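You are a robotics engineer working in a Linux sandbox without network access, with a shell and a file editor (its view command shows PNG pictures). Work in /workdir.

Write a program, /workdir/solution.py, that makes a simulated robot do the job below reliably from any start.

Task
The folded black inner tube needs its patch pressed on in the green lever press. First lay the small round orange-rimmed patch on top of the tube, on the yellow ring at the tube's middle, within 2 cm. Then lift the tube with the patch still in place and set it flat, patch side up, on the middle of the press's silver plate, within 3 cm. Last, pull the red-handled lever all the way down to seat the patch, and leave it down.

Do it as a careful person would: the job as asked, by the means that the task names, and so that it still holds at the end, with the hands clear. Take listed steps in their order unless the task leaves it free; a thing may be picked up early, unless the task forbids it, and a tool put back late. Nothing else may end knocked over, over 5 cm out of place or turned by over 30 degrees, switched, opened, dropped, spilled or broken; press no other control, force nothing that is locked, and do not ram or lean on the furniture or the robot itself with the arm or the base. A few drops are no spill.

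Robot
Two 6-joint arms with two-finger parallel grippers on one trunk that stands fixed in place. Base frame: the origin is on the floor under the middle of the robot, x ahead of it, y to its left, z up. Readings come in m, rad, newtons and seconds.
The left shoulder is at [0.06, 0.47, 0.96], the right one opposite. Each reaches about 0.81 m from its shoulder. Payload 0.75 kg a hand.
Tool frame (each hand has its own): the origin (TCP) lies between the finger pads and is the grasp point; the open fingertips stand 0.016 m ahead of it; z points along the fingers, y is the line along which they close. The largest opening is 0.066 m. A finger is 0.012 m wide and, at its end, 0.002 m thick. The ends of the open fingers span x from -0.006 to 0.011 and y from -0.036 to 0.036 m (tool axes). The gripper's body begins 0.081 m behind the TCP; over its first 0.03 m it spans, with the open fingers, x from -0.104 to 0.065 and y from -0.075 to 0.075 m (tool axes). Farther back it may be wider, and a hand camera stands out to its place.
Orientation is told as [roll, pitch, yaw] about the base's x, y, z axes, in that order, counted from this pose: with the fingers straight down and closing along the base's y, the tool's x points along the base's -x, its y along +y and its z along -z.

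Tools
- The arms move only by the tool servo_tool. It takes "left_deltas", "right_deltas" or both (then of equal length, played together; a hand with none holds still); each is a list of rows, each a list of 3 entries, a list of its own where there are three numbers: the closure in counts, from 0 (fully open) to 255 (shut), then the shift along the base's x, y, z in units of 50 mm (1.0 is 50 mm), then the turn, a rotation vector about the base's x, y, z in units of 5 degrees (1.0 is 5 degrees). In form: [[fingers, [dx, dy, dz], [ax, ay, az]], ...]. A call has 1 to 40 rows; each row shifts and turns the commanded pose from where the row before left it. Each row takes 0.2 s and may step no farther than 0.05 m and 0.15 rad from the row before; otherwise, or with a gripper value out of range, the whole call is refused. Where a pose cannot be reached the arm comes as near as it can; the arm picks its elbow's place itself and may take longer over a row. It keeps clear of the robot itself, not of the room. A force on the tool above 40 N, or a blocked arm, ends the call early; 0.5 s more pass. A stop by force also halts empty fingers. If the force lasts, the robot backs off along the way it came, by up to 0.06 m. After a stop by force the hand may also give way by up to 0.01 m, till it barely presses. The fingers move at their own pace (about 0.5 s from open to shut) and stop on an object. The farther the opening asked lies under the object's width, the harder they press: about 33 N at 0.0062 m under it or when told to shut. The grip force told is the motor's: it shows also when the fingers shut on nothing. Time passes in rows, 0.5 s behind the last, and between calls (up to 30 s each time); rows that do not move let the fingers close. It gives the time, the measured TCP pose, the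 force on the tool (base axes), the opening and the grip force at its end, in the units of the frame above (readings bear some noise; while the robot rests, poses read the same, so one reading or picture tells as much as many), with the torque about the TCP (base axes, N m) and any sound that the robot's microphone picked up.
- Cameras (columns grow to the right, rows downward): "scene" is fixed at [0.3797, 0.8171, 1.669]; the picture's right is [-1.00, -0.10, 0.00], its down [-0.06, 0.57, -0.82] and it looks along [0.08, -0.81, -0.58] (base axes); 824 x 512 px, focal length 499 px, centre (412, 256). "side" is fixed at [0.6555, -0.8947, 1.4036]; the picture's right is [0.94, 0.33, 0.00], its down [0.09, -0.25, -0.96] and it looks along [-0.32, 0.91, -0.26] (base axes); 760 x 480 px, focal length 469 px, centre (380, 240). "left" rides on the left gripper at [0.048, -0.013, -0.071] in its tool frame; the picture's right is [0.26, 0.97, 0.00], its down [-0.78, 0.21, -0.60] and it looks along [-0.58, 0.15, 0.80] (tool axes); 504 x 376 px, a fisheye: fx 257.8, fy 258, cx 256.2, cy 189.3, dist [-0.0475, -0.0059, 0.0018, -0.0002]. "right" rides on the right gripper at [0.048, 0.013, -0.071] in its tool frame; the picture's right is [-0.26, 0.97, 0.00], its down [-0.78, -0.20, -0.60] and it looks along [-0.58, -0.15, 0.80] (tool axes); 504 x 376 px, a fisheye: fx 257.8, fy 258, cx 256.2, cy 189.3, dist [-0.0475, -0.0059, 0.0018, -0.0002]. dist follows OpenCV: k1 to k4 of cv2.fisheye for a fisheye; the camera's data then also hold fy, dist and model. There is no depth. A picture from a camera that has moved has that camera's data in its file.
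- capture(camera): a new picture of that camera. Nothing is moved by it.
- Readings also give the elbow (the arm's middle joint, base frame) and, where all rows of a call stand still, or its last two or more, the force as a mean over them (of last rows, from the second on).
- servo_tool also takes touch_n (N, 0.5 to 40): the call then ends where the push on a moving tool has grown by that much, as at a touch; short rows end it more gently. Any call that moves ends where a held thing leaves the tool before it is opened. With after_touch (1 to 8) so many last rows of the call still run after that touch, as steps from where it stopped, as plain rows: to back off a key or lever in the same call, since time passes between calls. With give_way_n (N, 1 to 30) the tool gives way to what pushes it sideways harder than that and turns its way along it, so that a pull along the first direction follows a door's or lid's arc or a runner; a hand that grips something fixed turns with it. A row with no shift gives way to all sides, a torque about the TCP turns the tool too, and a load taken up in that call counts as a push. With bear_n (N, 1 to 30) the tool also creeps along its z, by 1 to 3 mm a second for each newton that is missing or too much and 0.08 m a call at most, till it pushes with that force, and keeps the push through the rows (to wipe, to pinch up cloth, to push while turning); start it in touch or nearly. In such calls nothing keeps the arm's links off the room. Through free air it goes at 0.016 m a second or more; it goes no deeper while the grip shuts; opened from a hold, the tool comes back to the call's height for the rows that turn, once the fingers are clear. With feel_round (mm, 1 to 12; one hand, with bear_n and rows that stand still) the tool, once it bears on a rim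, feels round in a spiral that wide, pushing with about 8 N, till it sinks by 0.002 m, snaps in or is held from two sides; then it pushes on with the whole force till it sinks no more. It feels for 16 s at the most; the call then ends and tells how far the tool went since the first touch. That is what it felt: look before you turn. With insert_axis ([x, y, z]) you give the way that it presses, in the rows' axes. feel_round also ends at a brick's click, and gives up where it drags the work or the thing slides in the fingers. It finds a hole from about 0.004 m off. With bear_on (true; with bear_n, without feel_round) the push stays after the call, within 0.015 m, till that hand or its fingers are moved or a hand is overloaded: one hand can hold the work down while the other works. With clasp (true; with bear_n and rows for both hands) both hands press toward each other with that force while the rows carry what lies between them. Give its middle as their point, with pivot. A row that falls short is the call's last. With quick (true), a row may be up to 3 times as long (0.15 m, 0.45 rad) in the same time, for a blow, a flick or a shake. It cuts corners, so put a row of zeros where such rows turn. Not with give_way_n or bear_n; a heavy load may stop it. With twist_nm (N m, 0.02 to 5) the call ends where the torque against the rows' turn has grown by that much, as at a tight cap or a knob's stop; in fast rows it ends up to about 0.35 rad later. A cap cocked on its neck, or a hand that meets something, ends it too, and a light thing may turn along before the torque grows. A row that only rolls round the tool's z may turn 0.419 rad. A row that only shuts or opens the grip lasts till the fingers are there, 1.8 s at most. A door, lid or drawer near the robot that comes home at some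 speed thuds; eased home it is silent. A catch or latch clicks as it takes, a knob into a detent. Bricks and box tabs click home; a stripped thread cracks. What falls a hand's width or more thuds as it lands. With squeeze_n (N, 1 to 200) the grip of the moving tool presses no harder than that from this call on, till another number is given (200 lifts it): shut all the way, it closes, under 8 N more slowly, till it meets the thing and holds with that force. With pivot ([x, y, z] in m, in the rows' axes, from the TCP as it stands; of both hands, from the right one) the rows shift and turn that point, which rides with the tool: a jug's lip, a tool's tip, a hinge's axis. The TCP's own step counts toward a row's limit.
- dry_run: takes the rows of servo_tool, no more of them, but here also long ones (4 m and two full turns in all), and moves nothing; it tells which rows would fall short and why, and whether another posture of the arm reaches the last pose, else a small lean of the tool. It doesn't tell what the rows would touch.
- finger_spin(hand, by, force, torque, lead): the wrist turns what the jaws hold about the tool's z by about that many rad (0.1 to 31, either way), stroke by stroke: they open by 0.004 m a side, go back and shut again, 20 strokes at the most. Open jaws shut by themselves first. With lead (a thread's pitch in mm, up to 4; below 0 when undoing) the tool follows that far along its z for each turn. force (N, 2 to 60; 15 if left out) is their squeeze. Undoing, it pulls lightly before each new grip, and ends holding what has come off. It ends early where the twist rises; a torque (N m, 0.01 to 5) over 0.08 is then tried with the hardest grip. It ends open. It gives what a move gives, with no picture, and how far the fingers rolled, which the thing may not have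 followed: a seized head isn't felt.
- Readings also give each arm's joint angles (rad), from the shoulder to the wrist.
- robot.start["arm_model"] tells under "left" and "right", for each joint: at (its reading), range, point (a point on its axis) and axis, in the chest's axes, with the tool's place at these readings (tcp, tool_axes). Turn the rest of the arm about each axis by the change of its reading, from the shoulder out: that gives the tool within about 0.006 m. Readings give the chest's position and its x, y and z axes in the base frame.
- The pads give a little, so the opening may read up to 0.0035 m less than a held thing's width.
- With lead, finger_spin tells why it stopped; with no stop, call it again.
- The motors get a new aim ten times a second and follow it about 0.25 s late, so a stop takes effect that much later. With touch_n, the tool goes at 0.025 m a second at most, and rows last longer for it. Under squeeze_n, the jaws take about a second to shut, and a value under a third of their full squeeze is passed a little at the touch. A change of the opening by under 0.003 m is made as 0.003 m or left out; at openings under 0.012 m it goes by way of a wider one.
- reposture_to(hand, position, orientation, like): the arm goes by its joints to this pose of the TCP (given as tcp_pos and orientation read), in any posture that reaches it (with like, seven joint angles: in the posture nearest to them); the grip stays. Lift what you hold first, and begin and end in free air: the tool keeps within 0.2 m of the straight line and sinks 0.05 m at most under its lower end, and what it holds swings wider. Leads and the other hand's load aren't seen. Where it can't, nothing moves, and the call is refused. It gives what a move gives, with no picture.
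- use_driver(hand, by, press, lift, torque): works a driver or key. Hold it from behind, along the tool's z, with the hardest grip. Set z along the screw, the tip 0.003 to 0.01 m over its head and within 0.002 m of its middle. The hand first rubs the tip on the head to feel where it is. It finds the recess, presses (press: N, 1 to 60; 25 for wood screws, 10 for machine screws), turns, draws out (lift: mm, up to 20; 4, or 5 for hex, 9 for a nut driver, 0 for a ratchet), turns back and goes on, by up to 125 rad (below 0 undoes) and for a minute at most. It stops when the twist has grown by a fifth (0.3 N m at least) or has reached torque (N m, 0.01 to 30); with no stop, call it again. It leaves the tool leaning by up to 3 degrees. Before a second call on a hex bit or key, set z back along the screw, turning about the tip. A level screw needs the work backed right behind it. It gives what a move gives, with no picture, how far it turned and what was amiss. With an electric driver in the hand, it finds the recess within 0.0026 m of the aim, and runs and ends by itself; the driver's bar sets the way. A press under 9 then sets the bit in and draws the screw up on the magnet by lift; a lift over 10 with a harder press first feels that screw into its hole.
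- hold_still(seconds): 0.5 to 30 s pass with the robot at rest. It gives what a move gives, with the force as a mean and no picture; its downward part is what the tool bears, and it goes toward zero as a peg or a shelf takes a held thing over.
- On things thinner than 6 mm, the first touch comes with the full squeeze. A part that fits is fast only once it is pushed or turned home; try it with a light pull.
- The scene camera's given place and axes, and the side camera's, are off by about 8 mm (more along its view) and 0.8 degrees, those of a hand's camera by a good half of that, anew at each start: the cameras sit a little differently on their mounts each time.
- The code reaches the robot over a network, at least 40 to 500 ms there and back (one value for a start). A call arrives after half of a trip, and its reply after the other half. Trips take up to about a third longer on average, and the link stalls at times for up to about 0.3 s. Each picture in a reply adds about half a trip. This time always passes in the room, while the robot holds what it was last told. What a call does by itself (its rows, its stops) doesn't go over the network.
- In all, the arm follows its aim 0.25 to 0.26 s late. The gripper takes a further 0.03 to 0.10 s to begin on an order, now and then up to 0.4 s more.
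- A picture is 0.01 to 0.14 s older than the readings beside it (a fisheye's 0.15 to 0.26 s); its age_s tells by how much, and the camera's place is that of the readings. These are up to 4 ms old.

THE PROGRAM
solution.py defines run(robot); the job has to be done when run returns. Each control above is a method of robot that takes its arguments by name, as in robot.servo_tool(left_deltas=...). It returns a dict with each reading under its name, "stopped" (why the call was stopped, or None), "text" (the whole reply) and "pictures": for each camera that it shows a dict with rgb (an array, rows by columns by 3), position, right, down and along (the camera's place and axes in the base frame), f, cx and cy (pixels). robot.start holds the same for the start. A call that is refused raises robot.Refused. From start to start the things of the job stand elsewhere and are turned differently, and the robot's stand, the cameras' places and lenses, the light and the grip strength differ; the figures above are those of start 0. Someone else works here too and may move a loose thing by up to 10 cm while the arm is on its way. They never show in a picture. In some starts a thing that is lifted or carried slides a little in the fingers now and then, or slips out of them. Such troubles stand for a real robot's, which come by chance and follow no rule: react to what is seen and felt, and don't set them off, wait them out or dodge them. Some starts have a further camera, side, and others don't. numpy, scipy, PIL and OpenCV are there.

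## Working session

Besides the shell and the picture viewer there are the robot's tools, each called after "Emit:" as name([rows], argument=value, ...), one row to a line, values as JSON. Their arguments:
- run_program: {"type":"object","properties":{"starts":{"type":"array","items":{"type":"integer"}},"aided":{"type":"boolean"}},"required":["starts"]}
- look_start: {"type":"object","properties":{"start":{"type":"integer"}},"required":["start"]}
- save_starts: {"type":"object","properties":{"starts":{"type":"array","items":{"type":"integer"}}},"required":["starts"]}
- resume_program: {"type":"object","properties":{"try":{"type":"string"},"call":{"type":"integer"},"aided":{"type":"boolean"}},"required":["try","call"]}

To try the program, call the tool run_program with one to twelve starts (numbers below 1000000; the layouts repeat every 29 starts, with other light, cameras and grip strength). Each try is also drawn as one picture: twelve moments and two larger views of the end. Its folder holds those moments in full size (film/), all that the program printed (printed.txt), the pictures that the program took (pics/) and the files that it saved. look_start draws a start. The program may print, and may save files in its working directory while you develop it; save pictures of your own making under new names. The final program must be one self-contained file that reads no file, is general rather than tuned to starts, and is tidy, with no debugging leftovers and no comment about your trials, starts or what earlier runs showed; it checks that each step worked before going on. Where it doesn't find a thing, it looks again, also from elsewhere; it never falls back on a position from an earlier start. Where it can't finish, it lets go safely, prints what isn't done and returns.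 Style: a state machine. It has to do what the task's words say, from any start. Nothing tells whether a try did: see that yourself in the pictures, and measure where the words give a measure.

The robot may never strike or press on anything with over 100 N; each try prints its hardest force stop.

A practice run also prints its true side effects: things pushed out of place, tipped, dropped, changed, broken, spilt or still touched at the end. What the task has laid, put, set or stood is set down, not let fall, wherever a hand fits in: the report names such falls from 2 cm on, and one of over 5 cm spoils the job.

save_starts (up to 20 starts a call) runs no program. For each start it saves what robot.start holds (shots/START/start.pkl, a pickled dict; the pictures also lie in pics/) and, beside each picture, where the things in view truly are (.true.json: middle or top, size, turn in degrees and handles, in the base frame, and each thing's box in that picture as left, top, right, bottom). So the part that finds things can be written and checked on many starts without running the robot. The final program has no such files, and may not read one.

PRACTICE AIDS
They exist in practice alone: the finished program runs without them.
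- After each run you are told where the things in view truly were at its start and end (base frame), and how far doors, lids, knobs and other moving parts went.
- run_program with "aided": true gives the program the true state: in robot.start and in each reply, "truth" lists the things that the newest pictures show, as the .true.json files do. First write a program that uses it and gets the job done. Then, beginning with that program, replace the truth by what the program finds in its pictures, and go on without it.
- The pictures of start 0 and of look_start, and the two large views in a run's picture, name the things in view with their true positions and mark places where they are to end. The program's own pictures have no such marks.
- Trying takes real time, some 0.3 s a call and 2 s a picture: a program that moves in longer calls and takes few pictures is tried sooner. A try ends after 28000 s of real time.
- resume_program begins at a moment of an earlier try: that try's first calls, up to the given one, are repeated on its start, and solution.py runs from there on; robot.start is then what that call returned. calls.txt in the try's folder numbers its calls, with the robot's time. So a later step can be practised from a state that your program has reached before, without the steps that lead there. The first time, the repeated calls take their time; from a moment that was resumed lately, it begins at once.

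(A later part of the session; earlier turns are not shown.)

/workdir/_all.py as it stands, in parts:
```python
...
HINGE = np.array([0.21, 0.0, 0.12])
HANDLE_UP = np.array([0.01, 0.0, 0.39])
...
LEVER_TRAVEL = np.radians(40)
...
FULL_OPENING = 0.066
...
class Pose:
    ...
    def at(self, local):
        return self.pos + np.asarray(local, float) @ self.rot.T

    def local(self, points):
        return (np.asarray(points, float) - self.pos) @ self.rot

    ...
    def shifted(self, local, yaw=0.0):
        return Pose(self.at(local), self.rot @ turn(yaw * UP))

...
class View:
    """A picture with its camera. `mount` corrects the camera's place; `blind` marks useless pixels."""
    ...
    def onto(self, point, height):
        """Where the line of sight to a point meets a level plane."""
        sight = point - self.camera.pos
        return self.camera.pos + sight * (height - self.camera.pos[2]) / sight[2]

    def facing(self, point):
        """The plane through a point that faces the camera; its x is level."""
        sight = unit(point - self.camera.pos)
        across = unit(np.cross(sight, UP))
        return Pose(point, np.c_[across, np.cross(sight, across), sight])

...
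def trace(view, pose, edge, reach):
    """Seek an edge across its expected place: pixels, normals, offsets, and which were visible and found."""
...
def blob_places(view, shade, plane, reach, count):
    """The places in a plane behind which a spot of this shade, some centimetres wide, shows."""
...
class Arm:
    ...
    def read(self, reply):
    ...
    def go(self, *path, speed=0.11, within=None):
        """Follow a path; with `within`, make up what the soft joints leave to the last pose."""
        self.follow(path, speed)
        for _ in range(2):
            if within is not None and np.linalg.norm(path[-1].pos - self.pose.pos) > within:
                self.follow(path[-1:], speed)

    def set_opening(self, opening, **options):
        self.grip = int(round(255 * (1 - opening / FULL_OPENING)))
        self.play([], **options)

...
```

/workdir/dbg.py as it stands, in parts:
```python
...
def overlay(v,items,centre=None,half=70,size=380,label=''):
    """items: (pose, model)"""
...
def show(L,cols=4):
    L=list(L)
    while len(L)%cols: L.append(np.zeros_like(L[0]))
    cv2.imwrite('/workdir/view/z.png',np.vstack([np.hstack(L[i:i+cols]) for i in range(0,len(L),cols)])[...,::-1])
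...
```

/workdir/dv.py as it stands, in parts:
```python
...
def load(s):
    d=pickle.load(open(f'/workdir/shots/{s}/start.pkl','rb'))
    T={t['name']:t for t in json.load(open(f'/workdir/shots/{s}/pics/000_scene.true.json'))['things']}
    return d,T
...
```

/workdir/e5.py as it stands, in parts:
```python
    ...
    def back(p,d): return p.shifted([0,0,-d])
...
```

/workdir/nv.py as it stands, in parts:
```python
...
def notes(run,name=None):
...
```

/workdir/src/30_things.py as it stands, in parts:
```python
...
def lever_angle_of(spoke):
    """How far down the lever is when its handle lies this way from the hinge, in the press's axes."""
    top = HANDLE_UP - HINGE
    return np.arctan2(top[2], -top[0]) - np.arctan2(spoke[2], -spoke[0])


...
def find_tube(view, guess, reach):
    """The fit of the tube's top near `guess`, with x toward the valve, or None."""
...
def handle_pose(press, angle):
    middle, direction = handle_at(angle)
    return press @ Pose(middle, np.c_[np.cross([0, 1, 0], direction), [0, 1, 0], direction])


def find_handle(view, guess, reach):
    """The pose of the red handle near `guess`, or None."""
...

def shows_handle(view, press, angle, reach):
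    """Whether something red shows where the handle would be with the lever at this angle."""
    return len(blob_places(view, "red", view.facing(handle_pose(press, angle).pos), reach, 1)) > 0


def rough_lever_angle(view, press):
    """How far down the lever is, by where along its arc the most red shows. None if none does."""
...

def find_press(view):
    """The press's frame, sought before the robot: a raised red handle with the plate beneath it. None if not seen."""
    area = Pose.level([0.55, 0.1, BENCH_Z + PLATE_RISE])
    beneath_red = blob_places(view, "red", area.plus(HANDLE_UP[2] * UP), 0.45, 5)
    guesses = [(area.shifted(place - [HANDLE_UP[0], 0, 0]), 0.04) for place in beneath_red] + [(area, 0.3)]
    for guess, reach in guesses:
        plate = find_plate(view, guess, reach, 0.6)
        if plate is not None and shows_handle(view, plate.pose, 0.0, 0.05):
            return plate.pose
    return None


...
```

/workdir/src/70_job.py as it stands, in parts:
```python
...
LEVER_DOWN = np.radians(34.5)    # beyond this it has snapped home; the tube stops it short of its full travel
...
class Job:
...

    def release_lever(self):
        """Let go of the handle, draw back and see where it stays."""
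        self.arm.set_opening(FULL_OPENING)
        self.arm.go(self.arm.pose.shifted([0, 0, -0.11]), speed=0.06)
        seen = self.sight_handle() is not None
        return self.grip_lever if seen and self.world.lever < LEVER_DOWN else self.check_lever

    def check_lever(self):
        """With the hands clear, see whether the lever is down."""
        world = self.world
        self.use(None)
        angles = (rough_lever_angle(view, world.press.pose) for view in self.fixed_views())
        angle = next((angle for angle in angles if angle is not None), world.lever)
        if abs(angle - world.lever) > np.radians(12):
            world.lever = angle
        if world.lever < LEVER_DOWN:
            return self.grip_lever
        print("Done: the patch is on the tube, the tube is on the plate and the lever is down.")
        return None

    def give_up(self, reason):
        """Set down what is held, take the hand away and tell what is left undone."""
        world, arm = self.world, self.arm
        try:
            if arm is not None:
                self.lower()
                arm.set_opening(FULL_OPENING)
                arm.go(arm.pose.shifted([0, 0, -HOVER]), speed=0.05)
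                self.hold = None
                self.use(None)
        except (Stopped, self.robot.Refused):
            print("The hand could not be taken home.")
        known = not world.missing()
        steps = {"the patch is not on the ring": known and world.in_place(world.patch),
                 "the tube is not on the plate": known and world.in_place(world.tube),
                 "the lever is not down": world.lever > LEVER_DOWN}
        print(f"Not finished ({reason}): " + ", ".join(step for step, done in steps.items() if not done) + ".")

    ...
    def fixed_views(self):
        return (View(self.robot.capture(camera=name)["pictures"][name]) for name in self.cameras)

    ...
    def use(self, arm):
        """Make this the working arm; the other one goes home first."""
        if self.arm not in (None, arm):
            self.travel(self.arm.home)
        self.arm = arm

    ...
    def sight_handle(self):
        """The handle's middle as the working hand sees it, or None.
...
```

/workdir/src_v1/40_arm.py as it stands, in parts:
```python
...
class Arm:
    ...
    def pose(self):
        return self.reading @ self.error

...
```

```bash
cd /workdir && cat lk2.py xlog.py lib.py; ls runs | tail -15; for s in 41 42 45; do echo == $s; cat runs/017_start$s/printed.txt | cut -c1-900; done
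```

```text
from nv import *
# usage: lk2.py cols scale name RUN:idx,idx ...   (guess in yellow, raw fit by edge agreement)
cols=int(sys.argv[1]); k=float(sys.argv[2]); name=sys.argv[3]; ims=[]
M={'press':plate_model,'tube':tube_model,'patch':patch_model}
for a in sys.argv[4:]:
    run,idx=a.split(':'); idx=[int(i) for i in idx.split(',')]
    for n in notes(run,name):
        if n['idx'] not in idx: continue
        v=n['view']; items=[(n['guess'],M[name],(255,255,0))]
        if n['ok']: items.append((v.camera@n['cam2'].inverse()@n['res'],M[name],None))
        im=full(v,items,'%s %d %s'%(run[-2:],n['idx'],n['ok']),k); im=(255*(im/255.)**.75).astype(np.uint8)
        ims.append(cv2.resize(im,(int(504*k),int(376*k)),interpolation=cv2.INTER_AREA))
show(ims,cols)

import pickle
class Rec:
    """dev: records every reply"""
    def __init__(s,robot): s._r=robot; s.start=robot.start; s.Refused=robot.Refused; s.log=[('start',{},robot.start)]; s.T={}; s._t(robot.start)
    def _t(s,r):
        for t in r.get('truth') or []: s.T[t['name']]=t
    def __getattr__(s,n):
        f=getattr(s._r,n)
        def g(**k):
            r=f(**k); s.log.append((n,k,r)); s._t(r); return r
        return g
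    def save(s): pickle.dump(s.log,open('log.pkl','wb'))
def mm(v): return np.round(np.asarray(v)*1e3,1).tolist()
def dg(v): return np.round(np.degrees(v),1).tolist()
import glob as _g
exec(compile(''.join(open(f).read() for f in sorted(_g.glob('/workdir/src/*.py'))),'/workdir/_all.py','exec'))
open('/workdir/_all.py','w').write(''.join(open(f).read() for f in sorted(_g.glob('/workdir/src/*.py'))))
016_start31
016_start32
016_start33
016_start34
016_start35
016_start36
016_start37
017_start38
017_start39
017_start40
017_start41
017_start42
017_start43
017_start44
017_start45
== 41
Not finished (no arm can bring the patch to its place): the patch is not on the ring, the tube is not on the plate, the lever is not down.
FAULT:edge [24.4, 48.7] survey inspect pick(patch r 30) lift carry STOP recover withdraw(32) inspect survey search_bench
t 140 believed misses 386.8 259.1 mounts [True, True]
== 42
Not finished (too many attempts at 'decide'): the patch is not on the ring, the tube is not on the plate, the lever is not down.
FAULT:patchoff [-31.5, 6.9] survey inspect pick(patch r 44) lift carry set_down survey carry set_down survey carry set_down survey carry set_down survey carry set_down survey carry set_down survey carry set_down survey carry set_down survey carry set_down survey carry set_down survey carry set_down survey carry set_down survey carry set_down survey carry set_down survey carry set_down survey carry set_down survey carry set_down survey carry set_down survey carry set_down survey carry set_down survey carry set_down survey carry set_down survey carry set_down survey
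t 80 believed misses 154.7 256.4 mounts [True, True]
== 45
Not finished (too many attempts at 'grip_lever'): the lever is not down.
FAULT:edge [-1.2, 36.8] survey inspect pick(patch r 22) lift carry set_down withdraw(43) inspect pick(patch r 22) lift carry set_down withdraw(42) inspect inspect pick(tube l 50) lift STOP recover withdraw(0) inspect pick(tube l 50) lift SAG abandon_grasp put_down withdraw(6) inspect pick(tube l 50) lift carry set_down withdraw(6) inspect grip_lever pull_lever release_lever(40) H41.7 check_lever grip_lever check_lever grip_lever check_lever grip_lever check_lever grip_lever check_lever grip_lever check_lever grip_lever check_lever grip_lever check_lever grip_lever check_lever grip_lever check_lever grip_lever check_lever grip_lever check_lever grip_lever check_lever grip_lever check_lever grip_lever check_lever grip_lever check_lever grip_lever check_lever grip_lever check_lever grip_lever check_lever grip_lever check_lever grip_lever check_lever grip_lever check_lever grip_lever check_l
t 514 believed misses 4.4 8.9 mounts [True, True]
```

```bash
cd /workdir && head -50 runs/017_start42/trace.txt; echo; head -60 runs/017_start41/trace.txt; ls runs/017_start41 runs/017_start41/film; cat nv.py
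```

```text
  0   0.0 SURVEY 
  1   0.0    saw tube err [2.6, 3.6]
  1   0.0    no patch 
  2   0.0    saw patch err [23.5, 39.1]
  2   0.0 INSPECT 
  4   6.7    saw press  cam [-13.0, 2.0, 8.0]
  4   6.7    saw tube err [16.6, 10.0] cam [-2.0, -6.0, 5.0]
  4   6.7    saw patch err [25.2, 9.2] cam [2.0, -1.0, -1.0]
  6  10.0    no press 
  6  10.0    saw tube err [8.1, 21.8] cam [-0.0, -2.0, 5.0]
  6  10.0    saw patch err [9.5, 18.1] cam [0.0, 0.0, -3.0]
  6  10.0 PICK patch right tilt 44 az 37 cost 0.08 
  9  13.2    saw patch err [9.6, 22.0] cam [-1.0, -0.0, -3.0] tip [-31.0, -4.4, 38.4] roll -0.1
 11  14.8    saw patch err [10.1, 22.8] cam [-1.0, 0.0, -1.0] tip [-12.0, 0.2, 21.9] roll 0.1
 13  16.1    saw patch err [10.1, 23.5] cam [-0.0, 0.0, -1.0] tip [-4.6, 0.7, 9.1] roll 0.0
 15  17.5    saw patch err [10.3, 24.2] cam [-0.0, 0.0, -0.0] tip [-0.9, 1.2, 0.3] roll 0.3
 15  17.5 LIFT 
 19  22.4    no tube  held-goal [113.9, -95.8, 16.5] tilt 0.2 w 42.0 z 0.905 true 0.905 0
 19  22.4 CARRY patch right tilt 44 az 37 cost 0.08 
 21  25.5    saw tube err [9.2, 23.9] cam [-0.0, 0.0, 1.0] held-goal [56.4, -53.0, 19.0] tilt 0.1 w 42.0 z 0.907 true 0.906 0
 23  28.6    no tube  held-goal [-0.6, -3.3, 17.3] tilt 0.4 w 42.0 z 0.905 true 0.905 0
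 23  28.6 SET_DOWN 
 23  28.6 SURVEY 
 24  28.6    saw tube err [2.6, 3.6]
 24  28.6 CARRY patch right tilt 45 az 37 cost 0.00 
 26  30.4    no tube  held-goal [-1.3, 1.9, 19.0] tilt 0.1 w 42.0 z 0.907 true 0.906 0
 26  30.4 SET_DOWN 
 26  30.4 SURVEY 
 27  30.4    saw tube err [2.8, 3.6]
 27  30.4 CARRY patch right tilt 45 az 50 cost 0.00 
 29  32.3    no tube  held-goal [1.0, -0.7, 18.3] tilt 0.0 w 42.0 z 0.906 true 0.906 0
 29  32.3 SET_DOWN 
 29  32.3 SURVEY 
 30  32.3    saw tube err [2.8, 3.5]
 30  32.3 CARRY patch right tilt 45 az 49 cost 0.00 
 32  34.1    no tube  held-goal [0.7, -0.8, 17.8] tilt 0.2 w 42.0 z 0.906 true 0.905 0
 32  34.1 SET_DOWN 
 32  34.1 SURVEY 
 33  34.1    saw tube err [2.7, 3.3]
 33  34.1 CARRY patch right tilt 45 az 49 cost 0.00 
 35  36.1    no tube  held-goal [0.5, -0.2, 18.2] tilt 0.3 w 42.0 z 0.906 true 0.906 0
 35  36.1 SET_DOWN 
 35  36.1 SURVEY 
 36  36.1    saw tube err [2.7, 3.4]
 36  36.1 CARRY patch right tilt 45 az 49 cost 0.00 
 38  38.0    no tube  held-goal [1.1, -1.3, 18.4] tilt 0.2 w 42.0 z 0.906 true 0.906 0
 38  38.0 SET_DOWN 
 38  38.0 SURVEY 
 39  38.0    saw tube err [2.7, 3.4]
 39  38.0 CARRY patch right tilt 45 az 50 cost 0.00 

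  0   0.0 SURVEY 
  1   0.0    saw tube err [1.6, -3.0]
  1   0.0    saw patch err [5.0, -3.6]
  1   0.0 INSPECT 
  3   7.6    saw press  cam [3.0, 13.0, 2.0]
  3   7.6    saw tube err [9.6, -3.4] cam [-0.0, 0.0, -0.0]
  3   7.6    saw patch err [15.3, 1.6] cam [1.0, -0.0, -0.0]
  5  11.5    no press 
  5  11.5    saw tube err [2.8, -6.3] cam [0.0, -0.0, 0.0]
  5  11.5    saw patch err [8.0, -3.4] cam [0.0, 0.0, -1.0]
  5  11.5 PICK patch right tilt 30 az 39 cost 0.03 
  8  15.8    saw patch err [9.8, -6.3] cam [0.0, -0.0, -0.0] tip [-17.9, 2.2, 42.6] roll -0.3
 10  18.0    saw patch err [10.3, -6.6] cam [-0.0, 0.0, 0.0] tip [-9.4, 1.1, 24.8] roll -0.1
 12  20.1    saw patch err [10.4, -6.5] cam [0.0, 0.0, 0.0] tip [-4.4, -0.3, 8.0] roll -0.0
 14  22.2    saw patch err [11.0, -7.3] cam [0.0, 0.0, 0.0] tip [2.5, 0.1, 3.3] roll -0.2
 16  24.0    saw patch err [11.5, -6.9] cam [0.0, 0.0, 0.0] tip [1.2, 0.1, -0.1] roll -0.2
 16  24.0 LIFT 
 20  30.1    saw tube err [5.5, -10.0] cam [-0.0, -0.0, -0.0] held-goal [155.5, -162.4, 17.6] tilt 0.2 w 42.0 z 0.906 true 0.906 1
 20  30.1 CARRY patch right tilt 30 az 39 cost 0.03 
 22  33.7    saw tube err [7.5, -9.0] cam [-0.0, -0.0, 0.0] held-goal [111.7, -121.9, 15.8] tilt 0.2 w 42.0 z 0.904 true 0.904 1
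 24  36.8    saw tube err [9.0, -8.0] cam [-0.0, -0.0, -0.0] held-goal [76.3, -84.0, 22.5] tilt 0.5 w 42.0 z 0.911 true 0.91 1
 26  40.2    saw tube err [11.6, -5.7] cam [-0.0, 0.0, 1.0] held-goal [33.1, -45.2, 16.9] tilt 0.4 w 42.0 z 0.905 true 0.903 1
 27  44.5   STOPPED stopped in row 9 (right hand): the held thing left the tool; the commanded pose is now the
 27  44.5 RECOVER 
 27  44.5 WITHDRAW w 31.9
 30  48.8 INSPECT 
 32  51.1    saw press  cam [-2.0, 4.0, 0.0]
 32  51.1    saw tube err [8.2, -0.8] cam [-0.0, -0.0, 0.0]
 32  51.1    no patch 
 34  54.3    saw press  cam [-1.0, 3.0, 1.0]
 34  54.3    saw tube err [9.7, 0.5] cam [-1.0, -0.0, 0.0]
 34  54.3    no patch 
 36  58.3    saw press  cam [-1.0, 2.0, -1.0]
 36  58.3    saw tube err [5.3, 0.1] cam [0.0, 0.0, -1.0]
 36  58.3    no patch 
 38  61.6    saw press  cam [-2.0, 1.0, 0.0]
 38  61.6    saw tube err [2.4, -0.7] cam [0.0, -0.0, -0.0]
 38  61.6    no patch 
 38  61.6 SURVEY 
 39  61.6    no patch 
 40  61.6    no patch 
 40  61.6 SEARCH_BENCH 
 43  74.5    no press 
 43  74.5    saw tube err [0.8, -25.5] cam [-5.0, -5.0, 2.0]
 43  74.5    no patch 
 46  86.6    saw press  cam [-1.0, 1.0, 1.0]
 46  86.6    saw tube err [4.0, 1.7] cam [-0.0, 0.0, -1.0]
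 46  86.6    no patch 
 48  89.8    no press 
 48  89.8    saw tube err [2.9, 2.2] cam [-0.0, -0.0, -0.0]
 48  89.8    no patch 
 51 102.1    no press 
 51 102.1    saw tube err [2.0, -26.5] cam [-1.0, -1.0, 4.0]
 51 102.1    no patch 
 53 106.7    saw press  cam [4.0, 20.0, -0.0]
 53 106.7    saw tube err [-0.7, -1.2] cam [-0.0, 2.0, 1.0]
 53 106.7    no patch 
 56 117.5    saw press  cam [1.0, 1.0, -0.0]
 56 117.5    saw tube err [3.9, 1.9] cam [-2.0, -0.0, 1.0]
 56 117.5    no patch 
runs/017_start41:
calls.txt
film
film.png
log.pkl
miss.pkl
notes.pkl
pics
printed.txt
solution.py
trace.txt

runs/017_start41/film:
00_0s.png
01_8s.png
02_20s.png
03_34s.png
04_46s.png
05_58s.png
06_75s.png
07_87s.png
08_102s.png
09_117s.png
10_132s.png
11_140s.png
from dbg import *
import glob,sys
def notes(run,name=None):
    d=glob.glob(f'/workdir/runs/{run}*')[0]
    L=pickle.load(open(d+'/log.pkl','rb')); N=pickle.load(open(d+'/notes.pkl','rb'))
    T={}
    for idx,nm,ok,guess,cam,cam2,res,blind in N:
        if name and nm!=name: continue
        r=L[idx][2]
        if not r.get('pictures'): continue
        pic=list(r['pictures'].values())[0]
        v=View(pic); v.camera=Pose(*cam); v.blind=np.unpackbits(blind)[:v.blind.size].reshape(v.blind.shape).astype(np.float32)
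        T={}
        for n,k,rr in L[:idx+1]:
            for t in rr.get('truth') or []: T[t['name']]=t
        yield dict(idx=idx,name=nm,ok=ok,guess=guess and Pose(*guess),view=v,cam2=Pose(*cam2),res=res and Pose(*res),T=T,cam=list(r['pictures'])[0])
def full(v,items,label='',k=1.0):
    im=np.asarray(v.picture['rgb']).copy()
    im[v.blind>0]=(im[v.blind>0]*0.6+np.array([0,0,60])).astype(np.uint8)
    im=cv2.resize(im,None,fx=k,fy=k,interpolation=cv2.INTER_CUBIC)
    for pose,model,col in items:
        if pose is None or pose is False: continue
        for e in model(pose.local(v.camera.pos)):
            uv,n,off,vis,f=trace(v,pose,e,3.4)
            for p,o,vv,ff in zip(uv,off,vis,f):
                q=np.clip(p*k,-999,3000)
                cv2.circle(im,(int(q[0]),int(q[1])),1,col or ((0,255,0) if ff and abs(o)<1.6 else (255,0,255) if vv else (0,0,255)),-1)
    if v.fisheye: im=im[::-1,::-1].copy()
    cv2.putText(im,label,(3,14),0,.5,(0,255,255),2); return im
if __name__=='__main__':
    M={'press':plate_model,'tube':tube_model,'patch':patch_model}
    run,name=sys.argv[1:3]; lo,hi=(int(a) for a in sys.argv[3:5]); ims=[]
    for n in notes(run,name):
        if not(lo<=n['idx']<=hi) or not n['view'].fisheye: continue
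        v=n['view']; g=n['guess']
        if g is not None and n['ok']: g=Pose(*(lambda p:(p.pos,p.rot))(n['cam2']@v.camera.inverse()@g))
        v.camera=n['cam2']
        ims.append(full(v,[(g,M[name],(255,255,0)),(n['res'],M[name],None)],'%d %s'%(n['idx'],n['ok'])))
    print(len(ims)); show(ims[:16],4)
```

```bash
cd /workdir && python3 lk2.py 2 1.4 tube 017_start42:19,21,23,29 && cp view/z.png view/z1.png
```

```text
(no output)
```

View /workdir/view/z1.png

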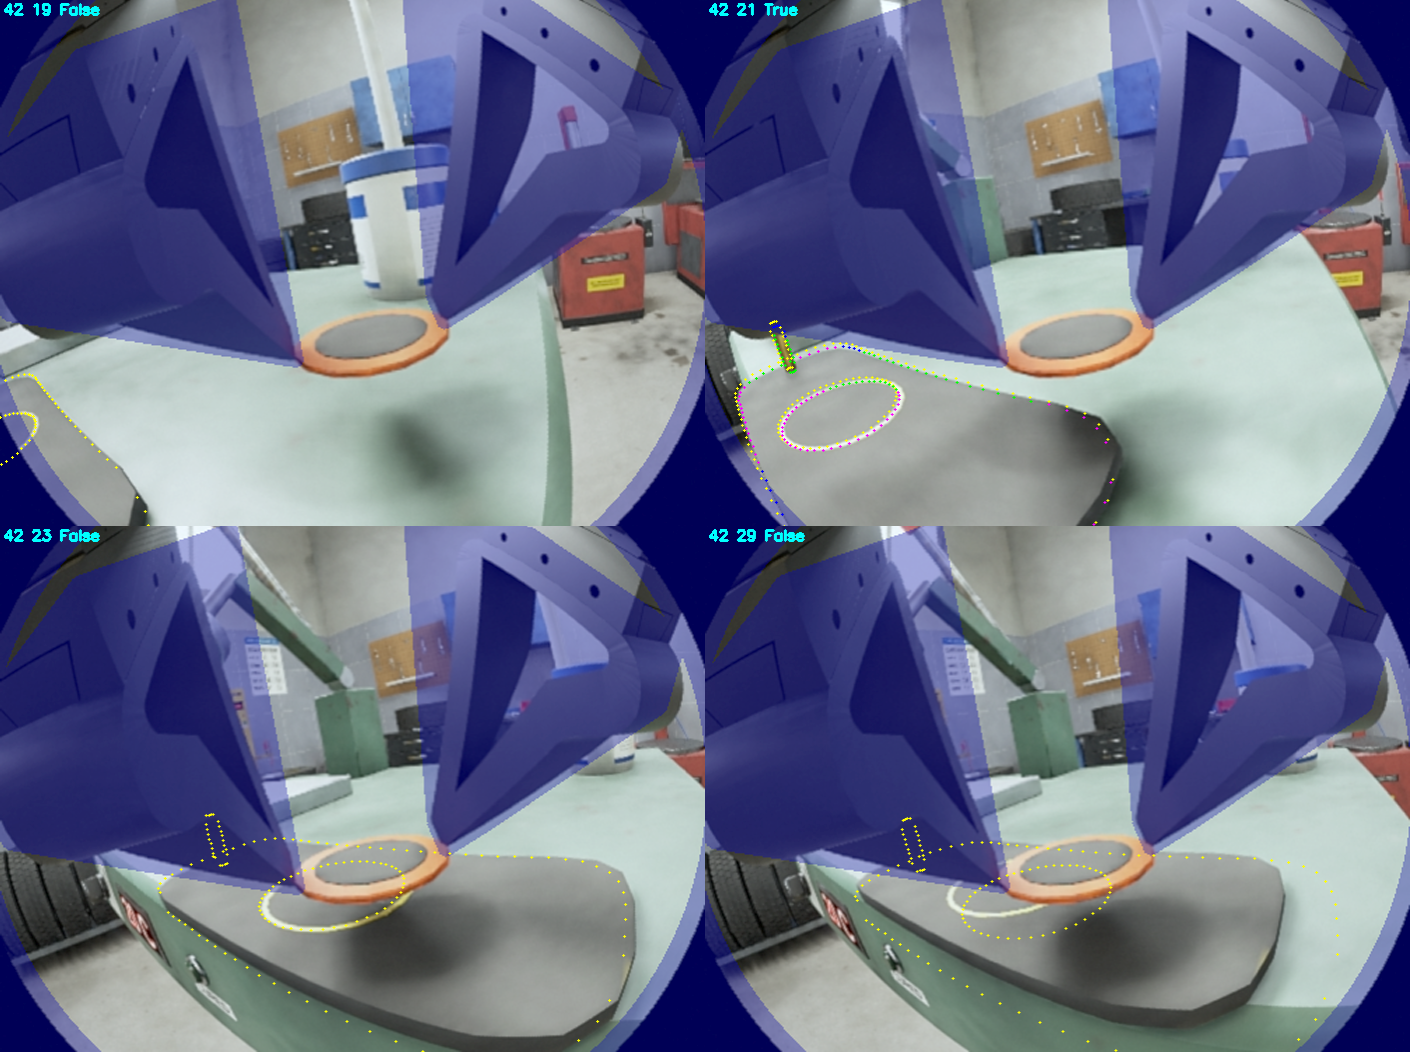

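View /workdir/runs/017_start41/film.png

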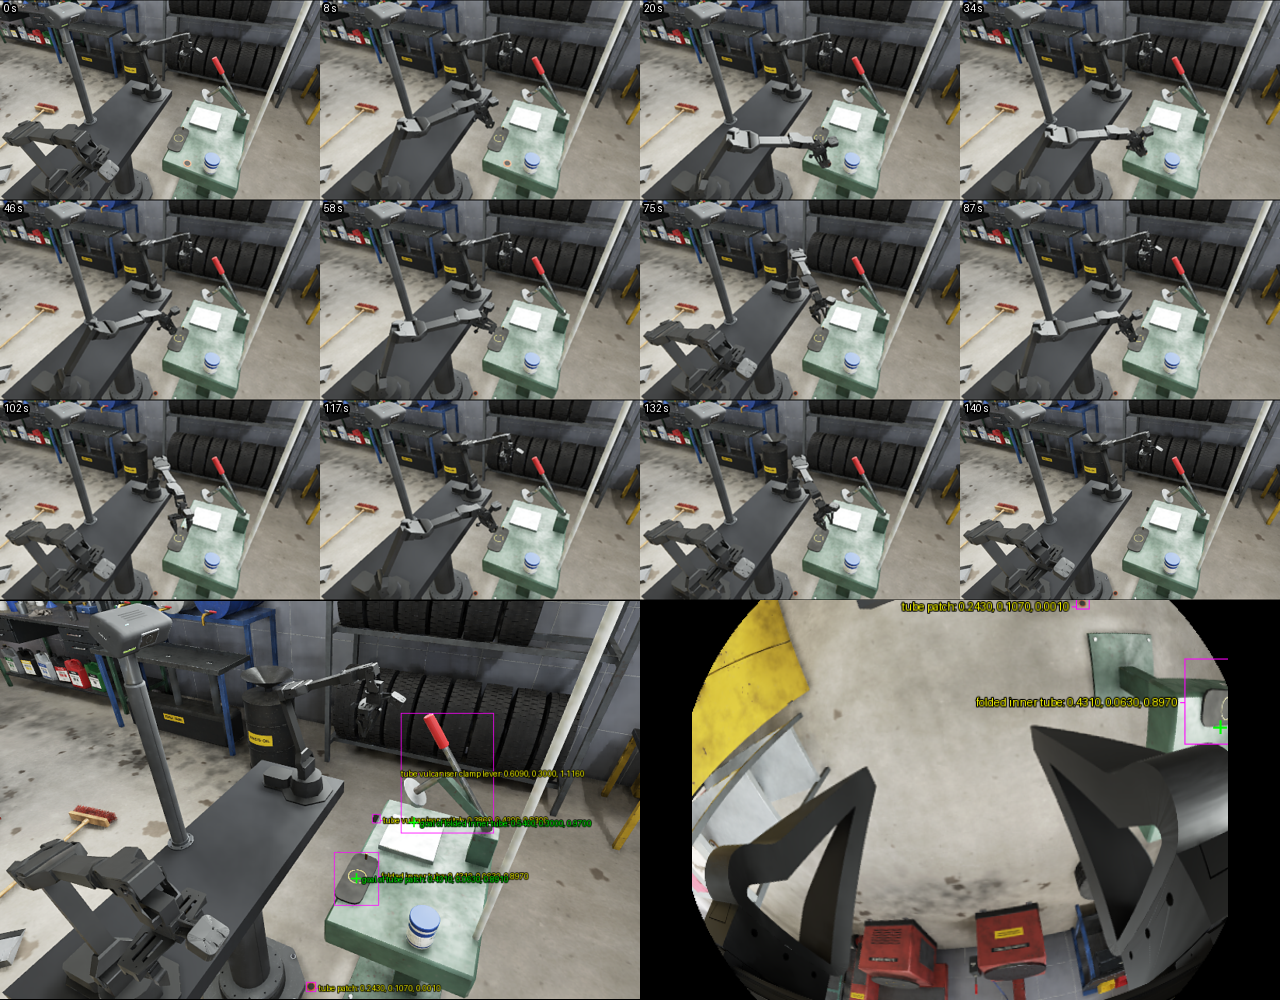

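```bash
cd /workdir && cat replay.py dbg.py | head -80; grep -n "CHECK_LEVER" runs/017_start45/trace.txt | head -3; ls runs/017_start45/pics | grep -E "scene|side" | head
```

```text
from dbg import *
import glob
class Fake:
    def __init__(s,L): s.start=L[0][2]; s.cur=None
    def capture(s,camera): return s.cur
def replay(run):
    """yields (i, job, arm, view, truth) for each hand picture; the caller does the sighting"""
    L=pickle.load(open(glob.glob(f'/workdir/runs/{run}*')[0]+'/log.pkl','rb')); rb=Fake(L); job=Job(rb); T={}
    for i,(n,k,r) in enumerate(L):
        for t in r.get('truth') or []: T[t['name']]=t
        rb.cur=r
        if n=='servo_tool':
            for a in job.arms:
                if a.side+'_deltas' in k:
                    p=a.pose; a.read(r); a.doubt+=np.diag(OFFSET_DRIFT**2)*np.linalg.norm(p.step_to(a.pose)*np.repeat([1,.2],3))
        if n=='capture':
            c=k['camera']
            if c in('scene','side'):
                if job.world.missing(): job.cameras=[c]; job.survey()
            else:
                a=job.arms[c=='right']; yield i,job,a,a.look(),T
from lib import *
def overlay(v,items,centre=None,half=70,size=380,label=''):
    """items: (pose, model)"""
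    c=v.project(items[0][0].pos) if centre is None else centre
    k=size/(2*half); M=np.array([[k,0,-(c[0]-half)*k],[0,k,-(c[1]-half)*k]])
    im=cv2.warpAffine(np.asarray(v.picture['rgb']),M,(size,size),flags=cv2.INTER_CUBIC)
    for pose,model in items:
        if pose is None: continue
        for e in model(pose.local(v.camera.pos)):
            uv,n,off,vis,f=trace(v,pose,e,3.4)
            for p,nn,o,vv,ff in zip(uv,n,off,vis,f):
                q=(p-c+half)*k
                cv2.circle(im,(int(q[0]),int(q[1])),1,(0,255,0) if ff and abs(o)<1.2 else (255,0,255) if vv else (0,0,255),-1)
    if v.fisheye: im=im[::-1,::-1].copy()
    cv2.putText(im,label,(3,14),0,.5,(0,255,255),1); return im
def show(L,cols=4):
    L=list(L)
    while len(L)%cols: L.append(np.zeros_like(L[0]))
    cv2.imwrite('/workdir/view/z.png',np.vstack([np.hstack(L[i:i+cols]) for i in range(0,len(L),cols)])[...,::-1])
def fs(f): return ' '.join('%s %.2f/%.2f'%(k,f.found[k],f.shown[k]) for k in f.found)
import pickle
R0=np.diag([-1.,1.,-1.])
def toolpose(r,h): return Pose(np.array(r[h+'_tcp_pos']),Rotation.from_euler('xyz',r[h+'_orientation']).as_matrix()@R0)
def mount_of(pic,tool,w):
    v=View(pic); seen=fingertip_offset(v,tool,w)
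    return None if seen is None else v.camera.inverse()@tool@seen.inverse()@v.camera
def handview(pic,tool,w,mount):
    v=View(pic,mount)
    for hull in finger_hulls(w): v.hide(tool.at(hull))
    return v
def resid(v,pose,model,reach=4):
    out={}
    for e in model(pose.local(v.camera.pos)):
        uv,n,off,vis,f=trace(v,pose,e,reach); out.setdefault(e.name,[]).extend(off[f])
    return {k:np.array(a) for k,a in out.items()}
def shots(run,h):
    """yield (index, view, tool, opening, truth) for hand pictures of a recorded run"""
    import glob
    L=pickle.load(open(glob.glob(f'/workdir/runs/{run}*')[0]+'/log.pkl','rb')); last=L[0][2]; items=[]; mounts=[]
    for i,(n,k,r) in enumerate(L):
        if h+'_tcp_pos' in r: last=r
        if h in r.get('pictures',{}): items.append((i,r,toolpose(last,h),last[h+'_gripper_width']))
    mount=None
    for i,r,tool,w in items:
        if w>.045: mount=mount_of(r['pictures'][h],tool,w)
        if mount: break
    for i,r,tool,w in items[1:]:
        yield i,handview(r['pictures'][h],tool,w,mount),tool,w,{t['name']:t for t in r.get('truth',[])}
def rect(v,p,res=.0003,hx=.12,hy=.06):
    X,Y=np.meshgrid(np.arange(-hx,hx,res),np.arange(hy,-hy,-res)); uv=v.project(p.at(np.stack([X,Y,0*X],-1))).astype(np.float32)
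    o=cv2.remap(np.asarray(v.picture['rgb']),uv[...,0],uv[...,1],cv2.INTER_CUBIC); return (255*(o/255.)**.7).astype(np.uint8)
106:148 193.4 CHECK_LEVER 
112:158 207.8 CHECK_LEVER 
118:168 221.4 CHECK_LEVER 
000_scene.json
000_scene.png
000_side.json
000_side.png
001_scene.json
001_scene.png
177_scene.json
177_scene.png
188_scene.json
188_scene.png
```

```bash
cd /workdir && cat > t_lev2.py <<'E'
from dbg import *
import glob,sys
ims=[]
for d in sorted(glob.glob('runs/01[67]_start*')):
    try: L=pickle.load(open(d+'/log.pkl','rb'))
    except Exception: continue
    tr=open(d+'/trace.txt').read()
    if 'CHECK_LEVER' not in tr: continue
    i0=int([l for l in tr.split('\n') if 'CHECK_LEVER' in l][0].split()[0])
    for i,(n,k,r) in enumerate(L):
        if i>i0 and n=='capture' and k['camera'] in('scene','side'):
            c=k['camera']; press=find_press(View(L[0][2]['pictures'][c])); v=View(r['pictures'][c])
            if press is None: break
            a=rough_lever_angle(v,press)
            fits=[find_handle(v,handle_pose(press,x),0.03) for x in np.radians([0,10,20,30,40])]
            print(d,c,a is not None and np.degrees(a),[f and round(np.degrees(lever_angle_of(press.local(f.pos)-HINGE))) for f in fits])
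            if d.endswith('45') or d.endswith('40'): ims.append(overlay(v,[(handle_pose(press,x),handle_model) for x in np.radians([20,0,40])],half=110,size=600,label=d))
            break
show(ims,2)
E
python3 t_lev2.py
```

```text
runs/016_start30 scene 40.0 [None, None, None, None, 39]
runs/016_start33 scene 35.0 [None, None, None, None, 40]
runs/016_start35 scene 35.0 [None, None, None, None, 40]
runs/016_start36 scene 35.0 [None, None, None, None, 39]
runs/016_start37 scene 35.0 [None, None, None, None, 39]
runs/017_start40 scene 40.0 [None, None, None, None, 41]
runs/017_start45 scene 0.0 [None, None, None, None, 39]
```

View /workdir/view/z.png

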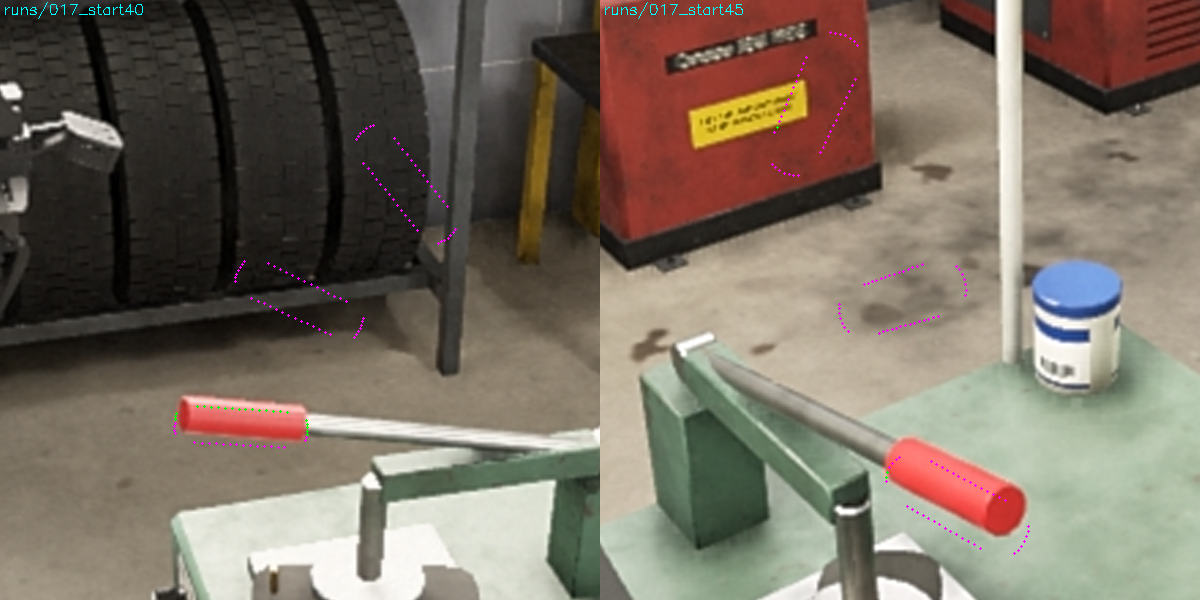

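```bash
cd /workdir && cp -r src src_v4 && python3 - <<'E'
import re
def sub(f,a,b):
    s=open(f).read(); assert s.count(a)==1,(f,a,s.count(a)); open(f,'w').write(s.replace(a,b))
f='src/30_things.py'
s=open(f).read()
a=s.index('def shows_handle'); b=s.index('def find_press')
s=s[:a]+'''def lever_angle_in(view, press):
    """How far down the lever is, by the lowest place along its arc where the handle shows. None if it does not."""
    fits = (find_handle(view, handle_pose(press, angle), 0.04) for angle in np.linspace(LEVER_TRAVEL, 0, 5))
    return next((lever_angle_of(press.local(fit.pos) - HINGE) for fit in fits if fit is not None), None)


'''+s[b:]
s=s.replace('''        if plate is not None and shows_handle(view, plate.pose, 0.0, 0.05):
''','''        if plate is not None and len(blob_places(view, "red", view.facing(plate.pose.at(HANDLE_UP)), 0.05, 1)):
''')
open(f,'w').write(s)

f='src/70_job.py'
s=open(f).read()
a=s.index('    def release_lever'); b=s.index('    def give_up')
s=s[:a]+'''    def release_lever(self):
        """Let go of the handle and draw back."""
        self.arm.set_opening(FULL_OPENING)
        self.arm.go(self.arm.pose.shifted([0, 0, -0.11]), speed=0.06)
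        return self.check_lever

    def check_lever(self):
        """See where the lever stays: with the hand that let go of it, or else with the fixed cameras."""
        world = self.world
        if self.sight_handle() is None:
            self.use(None)
            angles = (lever_angle_in(view, world.press.pose) for view in self.fixed_views())
            world.lever = np.clip(next((a for a in angles if a is not None), world.lever), 0.0, LEVER_TRAVEL)
        return self.grip_lever if world.lever < LEVER_DOWN else self.finish

    def finish(self):
        """Take the hand home."""
        self.use(None)
        print("Done: the patch is on the tube, the tube is on the plate and the lever is down.")

'''+s[b:]
open(f,'w').write(s)
E
grep -n "shows_handle\|rough_lever" src/*.py t_*.py trace.py; cat t_scene.py
```

```text
t_lev2.py:14:            a=rough_lever_angle(v,press)
from lib import *
from dv import load
import sys,time,glob
S=[int(a) for a in sys.argv[1:]] or sorted(int(p.split('/')[1]) for p in glob.glob('shots/*'))
for cam in('scene','side'):
  miss={'press':[],'tube':[],'patch':[]}; E={'press':[],'tube':[],'patch':[]}; t0=time.time()
  for s in S:
    d,T=load(s)
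    if cam not in d['pictures']: continue
    v=View(d['pictures'][cam]); PL=np.array(T['vulcaniser plate']['top'])
    pr=find_press(v)
    ref=pr or Pose.level(PL)
    tu=find_tube(v,ref.shifted([.06,-.25,-.01],np.pi/2),.25); pa=find_patch(v,ref.shifted([.06,-.25,-.02]),.25); tu=tu and tu.pose; pa=pa and pa.pose
    for k,p,t,y in(('press',pr,PL,0),('tube',tu,T['folded inner tube']['centre'],np.pi/2),('patch',pa,T['tube patch']['centre'],None)):
        if p is None: miss[k].append(s); continue
        e=p.pos[:2]-np.array(t)[:2]; rel=e-(pr.pos[:2]-PL[:2]) if pr else e*0; dy=0 if y is None else np.degrees(wrap(p.yaw-y)); E[k].append([flat(e)*1e3,flat(rel)*1e3,abs(dy)])
        if flat(rel)>.015 or flat(e)>.045 or abs(dy)>5: print('  BAD',cam,s,k,np.round(e*1e3),np.round(rel*1e3),round(dy))
  print(cam,'miss',miss,'time',round((time.time()-t0)/len(S),2))
  for k in E: print('  ',k,'median',np.round(np.median(E[k],0),1),'max',np.round(np.max(E[k],0),1))
```

Emit:
save_starts(starts=[100,101,102,103,104,105,106,107,108,109,110,111,112,113,114,115,116,117,118,119])

```text
shots/100: start.pkl, pics/000_scene.true.json, pics/000_right.true.json, pics/000_left.true.json, pics/000_side.true.json
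shots/101: start.pkl, pics/000_scene.true.json, pics/000_right.true.json, pics/000_left.true.json, pics/000_side.true.json
shots/102: start.pkl, pics/000_scene.true.json, pics/000_right.true.json, pics/000_left.true.json, pics/000_side.true.json
shots/103: start.pkl, pics/000_scene.true.json, pics/000_right.true.json, pics/000_left.true.json, pics/000_side.true.json
shots/104: start.pkl, pics/000_scene.true.json, pics/000_right.true.json, pics/000_left.true.json, pics/000_side.true.json
shots/105: start.pkl, pics/000_scene.true.json, pics/000_right.true.json, pics/000_left.true.json, pics/000_side.true.json
shots/106: start.pkl, pics/000_scene.true.json, pics/000_right.true.json, pics/000_left.true.json, pics/000_side.true.json
shots/107: start.pkl, pics/000_scene.true.json, pics/000_right.true.json, pics/000_left.true.json, pics/000_side.true.json
shots/108: start.pkl, pics/000_scene.true.json, pics/000_right.true.json, pics/000_left.true.json, pics/000_side.true.json
shots/109: start.pkl, pics/000_scene.true.json, pics/000_right.true.json, pics/000_left.true.json, pics/000_side.true.json
shots/110: start.pkl, pics/000_scene.true.json, pics/000_right.true.json, pics/000_left.true.json, pics/000_side.true.json
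shots/111: start.pkl, pics/000_scene.true.json, pics/000_right.true.json, pics/000_left.true.json, pics/000_side.true.json
shots/112: start.pkl, pics/000_scene.true.json, pics/000_right.true.json, pics/000_left.true.json, pics/000_side.true.json
shots/113: start.pkl, pics/000_scene.true.json, pics/000_right.true.json, pics/000_left.true.json, pics/000_side.true.json
shots/114: start.pkl, pics/000_scene.true.json, pics/000_right.true.json, pics/000_left.true.json, pics/000_side.true.json
shots/115: start.pkl, pics/000_scene.true.json, pics/000_right.true.json, pics/000_left.true.json, pics/000_side.true.json
shots/116: start.pkl, pics/000_scene.true.json, pics/000_right.true.json, pics/000_left.true.json, pics/000_side.true.json
shots/117: start.pkl, pics/000_scene.true.json, pics/000_right.true.json, pics/000_left.true.json, pics/000_side.true.json
shots/118: start.pkl, pics/000_scene.true.json, pics/000_right.true.json, pics/000_left.true.json, pics/000_side.true.json
shots/119: start.pkl, pics/000_scene.true.json, pics/000_right.true.json, pics/000_left.true.json, pics/000_side.true.json
```

```bash
cd /workdir && grep -n "def lever_angle_in\|def finish\|def check_lever" src/*.py; ls shots | wc -l; nproc; timeout 550 python3 t_scene.py $(seq 100 119)
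```

```text
src/30_things.py:195:def lever_angle_in(view, press):
src/70_job.py:279:    def check_lever(self):
src/70_job.py:288:    def finish(self):
60
2
scene miss {'press': [], 'tube': [], 'patch': [103]} time 0.52
   press median [13.8  0.   0.4] max [35.5  0.   1.2]
   tube median [13.5  3.   0.4] max [28.   8.6  1.4]
   patch median [11.4  4.4  0. ] max [28. 13.  0.]
side miss {'press': [101, 114, 118, 119], 'tube': [], 'patch': []} time 0.75
   press median [10.9  0.   0.4] max [36.2  0.   1.5]
   tube median [11.   1.8  0.2] max [32.7  7.9  1.5]
   patch median [10.1  5.6  0. ] max [32.  11.3  0. ]
```

Emit:
save_starts(starts=[120,121,122,123,124,125,126,127,128,129,130,131,132,133,134,135,136,137,138,139])

```text
shots/120: start.pkl, pics/000_scene.true.json, pics/000_right.true.json, pics/000_left.true.json, pics/000_side.true.json
shots/121: start.pkl, pics/000_scene.true.json, pics/000_right.true.json, pics/000_left.true.json, pics/000_side.true.json
shots/122: start.pkl, pics/000_scene.true.json, pics/000_right.true.json, pics/000_left.true.json, pics/000_side.true.json
shots/123: start.pkl, pics/000_scene.true.json, pics/000_right.true.json, pics/000_left.true.json, pics/000_side.true.json
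shots/124: start.pkl, pics/000_scene.true.json, pics/000_right.true.json, pics/000_left.true.json, pics/000_side.true.json
shots/125: start.pkl, pics/000_scene.true.json, pics/000_right.true.json, pics/000_left.true.json, pics/000_side.true.json
shots/126: start.pkl, pics/000_scene.true.json, pics/000_right.true.json, pics/000_left.true.json, pics/000_side.true.json
shots/127: start.pkl, pics/000_scene.true.json, pics/000_right.true.json, pics/000_left.true.json, pics/000_side.true.json
shots/128: start.pkl, pics/000_scene.true.json, pics/000_right.true.json, pics/000_left.true.json, pics/000_side.true.json
shots/129: start.pkl, pics/000_scene.true.json, pics/000_right.true.json, pics/000_left.true.json, pics/000_side.true.json
shots/130: start.pkl, pics/000_scene.true.json, pics/000_right.true.json, pics/000_left.true.json, pics/000_side.true.json
shots/131: start.pkl, pics/000_scene.true.json, pics/000_right.true.json, pics/000_left.true.json, pics/000_side.true.json
shots/132: start.pkl, pics/000_scene.true.json, pics/000_right.true.json, pics/000_left.true.json, pics/000_side.true.json
shots/133: start.pkl, pics/000_scene.true.json, pics/000_right.true.json, pics/000_left.true.json, pics/000_side.true.json
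shots/134: start.pkl, pics/000_scene.true.json, pics/000_right.true.json, pics/000_left.true.json, pics/000_side.true.json
shots/135: start.pkl, pics/000_scene.true.json, pics/000_right.true.json, pics/000_left.true.json, pics/000_side.true.json
shots/136: start.pkl, pics/000_scene.true.json, pics/000_right.true.json, pics/000_left.true.json, pics/000_side.true.json
shots/137: start.pkl, pics/000_scene.true.json, pics/000_right.true.json, pics/000_left.true.json, pics/000_side.true.json
shots/138: start.pkl, pics/000_scene.true.json, pics/000_right.true.json, pics/000_left.true.json, pics/000_side.true.json
shots/139: start.pkl, pics/000_scene.true.json, pics/000_right.true.json, pics/000_left.true.json, pics/000_side.true.json
```

```bash
cd /workdir && cat > t_ring.py <<'E'
from nv import *
import time
G=globals(); import lib
base=View.shades.func
def variant(k):
    def shades(self):
        d=base(self); r,g,b=cv2.GaussianBlur(self.rgb,(0,0),0.6).transpose(2,0,1)
        d['yellow']=(g-b-np.abs(r-g))/45+k*(g-np.abs(r-g)); return d
    return shades
res=[]
runs=sorted(p.split('/')[1] for p in glob.glob('runs/01[3-7]_start*'))
runs=runs[int(sys.argv[1])::2]
for run in runs:
    cnt=0
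    for n in notes(run,'tube'):
        if not n['view'].fisheye or n['guess'] is None: continue
        cnt+=1
        if cnt>22: break
        v=n['view']; row=[]
        for k in (0,1/200,1/100):
            v.__dict__['shades']=variant(k)(v)
            f=find_tube(v,n['guess'],0.14)
            row.append(None if f is None else (v.onto(f.pose.pos,n['guess'].pos[2]),f.pose.yaw,f.found['ring'],f.shown['ring'],f.pose.pos))
        res.append((run,n['idx'],row))
pickle.dump(res,open('ring%s.pkl'%sys.argv[1],'wb'))
E
(OMP_NUM_THREADS=1 python3 t_ring.py 0 & OMP_NUM_THREADS=1 python3 t_ring.py 1; wait); python3 - <<'E'
import pickle,numpy as np
R=pickle.load(open('/workdir/ring0.pkl','rb'))+pickle.load(open('/workdir/ring1.pkl','rb'))
print(len(R))
for j in range(3):
    print(j,'found',sum(r[2][j] is not None for r in R),'ring share',np.percentile([r[2][j][2]/max(r[2][j][3],.15) for r in R if r[2][j]],[1,5,25,50]).round(2))
    if j:
        print(' lost',[(r[0],r[1]) for r in R if r[2][0] and not r[2][j]]); print(' new',[(r[0],r[1]) for r in R if not r[2][0] and r[2][j]])
        d=[(np.linalg.norm(r[2][j][0]-r[2][0][0])*1e3,r[0],r[1]) for r in R if r[2][0] and r[2][j]]
        print(np.percentile([x[0] for x in d],[50,90,99]),sorted(d)[-8:])
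E
```

```text
791
0 found 716 ring share [0.25 0.5  0.73 0.85]
1 found 740 ring share [0.46 0.58 0.75 0.9 ]
 lost [('017_start39', 20)]
 new [('014_start14', 5), ('014_start14', 17), ('014_start14', 19), ('017_start40', 31), ('017_start42', 19), ('017_start42', 23), ('017_start42', 26), ('017_start42', 29), ('017_start42', 32), ('017_start42', 35), ('017_start42', 38), ('017_start42', 41), ('017_start42', 44), ('017_start42', 47), ('017_start42', 50), ('017_start42', 53), ('017_start42', 59), ('017_start42', 62), ('017_start42', 65), ('017_start42', 68), ('017_start42', 74), ('013_start2', 6), ('013_start2', 19), ('013_start2', 27), ('017_start45', 21)]
[0.03727805 0.19964013 0.85965869] [(np.float64(0.8636643212199073), '017_start42', 21), (np.float64(0.8669240946835641), '015_start20', 51), (np.float64(0.8807525485113962), '017_start42', 6), (np.float64(0.8831032199250965), '017_start39', 43), (np.float64(1.1697955242489666), '014_start17', 52), (np.float64(1.816199516060876), '017_start40', 37), (np.float64(2.93549133432544), '015_start20', 28), (np.float64(3.7532911270211184), '013_start4', 69)]
2 found 740 ring share [0.46 0.58 0.77 0.93]
 lost [('017_start40', 33), ('017_start39', 20), ('017_start41', 46)]
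 new [('014_start14', 5), ('014_start14', 17), ('014_start14', 19), ('016_start34', 33), ('017_start40', 31), ('017_start42', 19), ('017_start42', 23), ('017_start42', 26), ('017_start42', 29), ('017_start42', 32), ('017_start42', 35), ('017_start42', 38), ('017_start42', 41), ('017_start42', 44), ('017_start42', 47), ('017_start42', 50), ('017_start42', 53), ('017_start42', 59), ('017_start42', 62), ('017_start42', 65), ('017_start42', 68), ('017_start42', 71), ('017_start42', 74), ('013_start2', 6), ('013_start2', 19), ('013_start2', 27), ('017_start45', 21)]
[0.05613402 0.27587897 1.16831582] [(np.float64(1.171202074957071), '014_start17', 52), (np.float64(1.2197202282322868), '013_start4', 55), (np.float64(1.259861591529239), '015_start19', 40), (np.float64(1.7818241238012325), '016_start37', 85), (np.float64(1.893389109593609), '017_start39', 43), (np.float64(2.9820449246941942), '015_start20', 28), (np.float64(3.507296125552702), '017_start40', 37), (np.float64(3.880074112828924), '013_start4', 69)]
```

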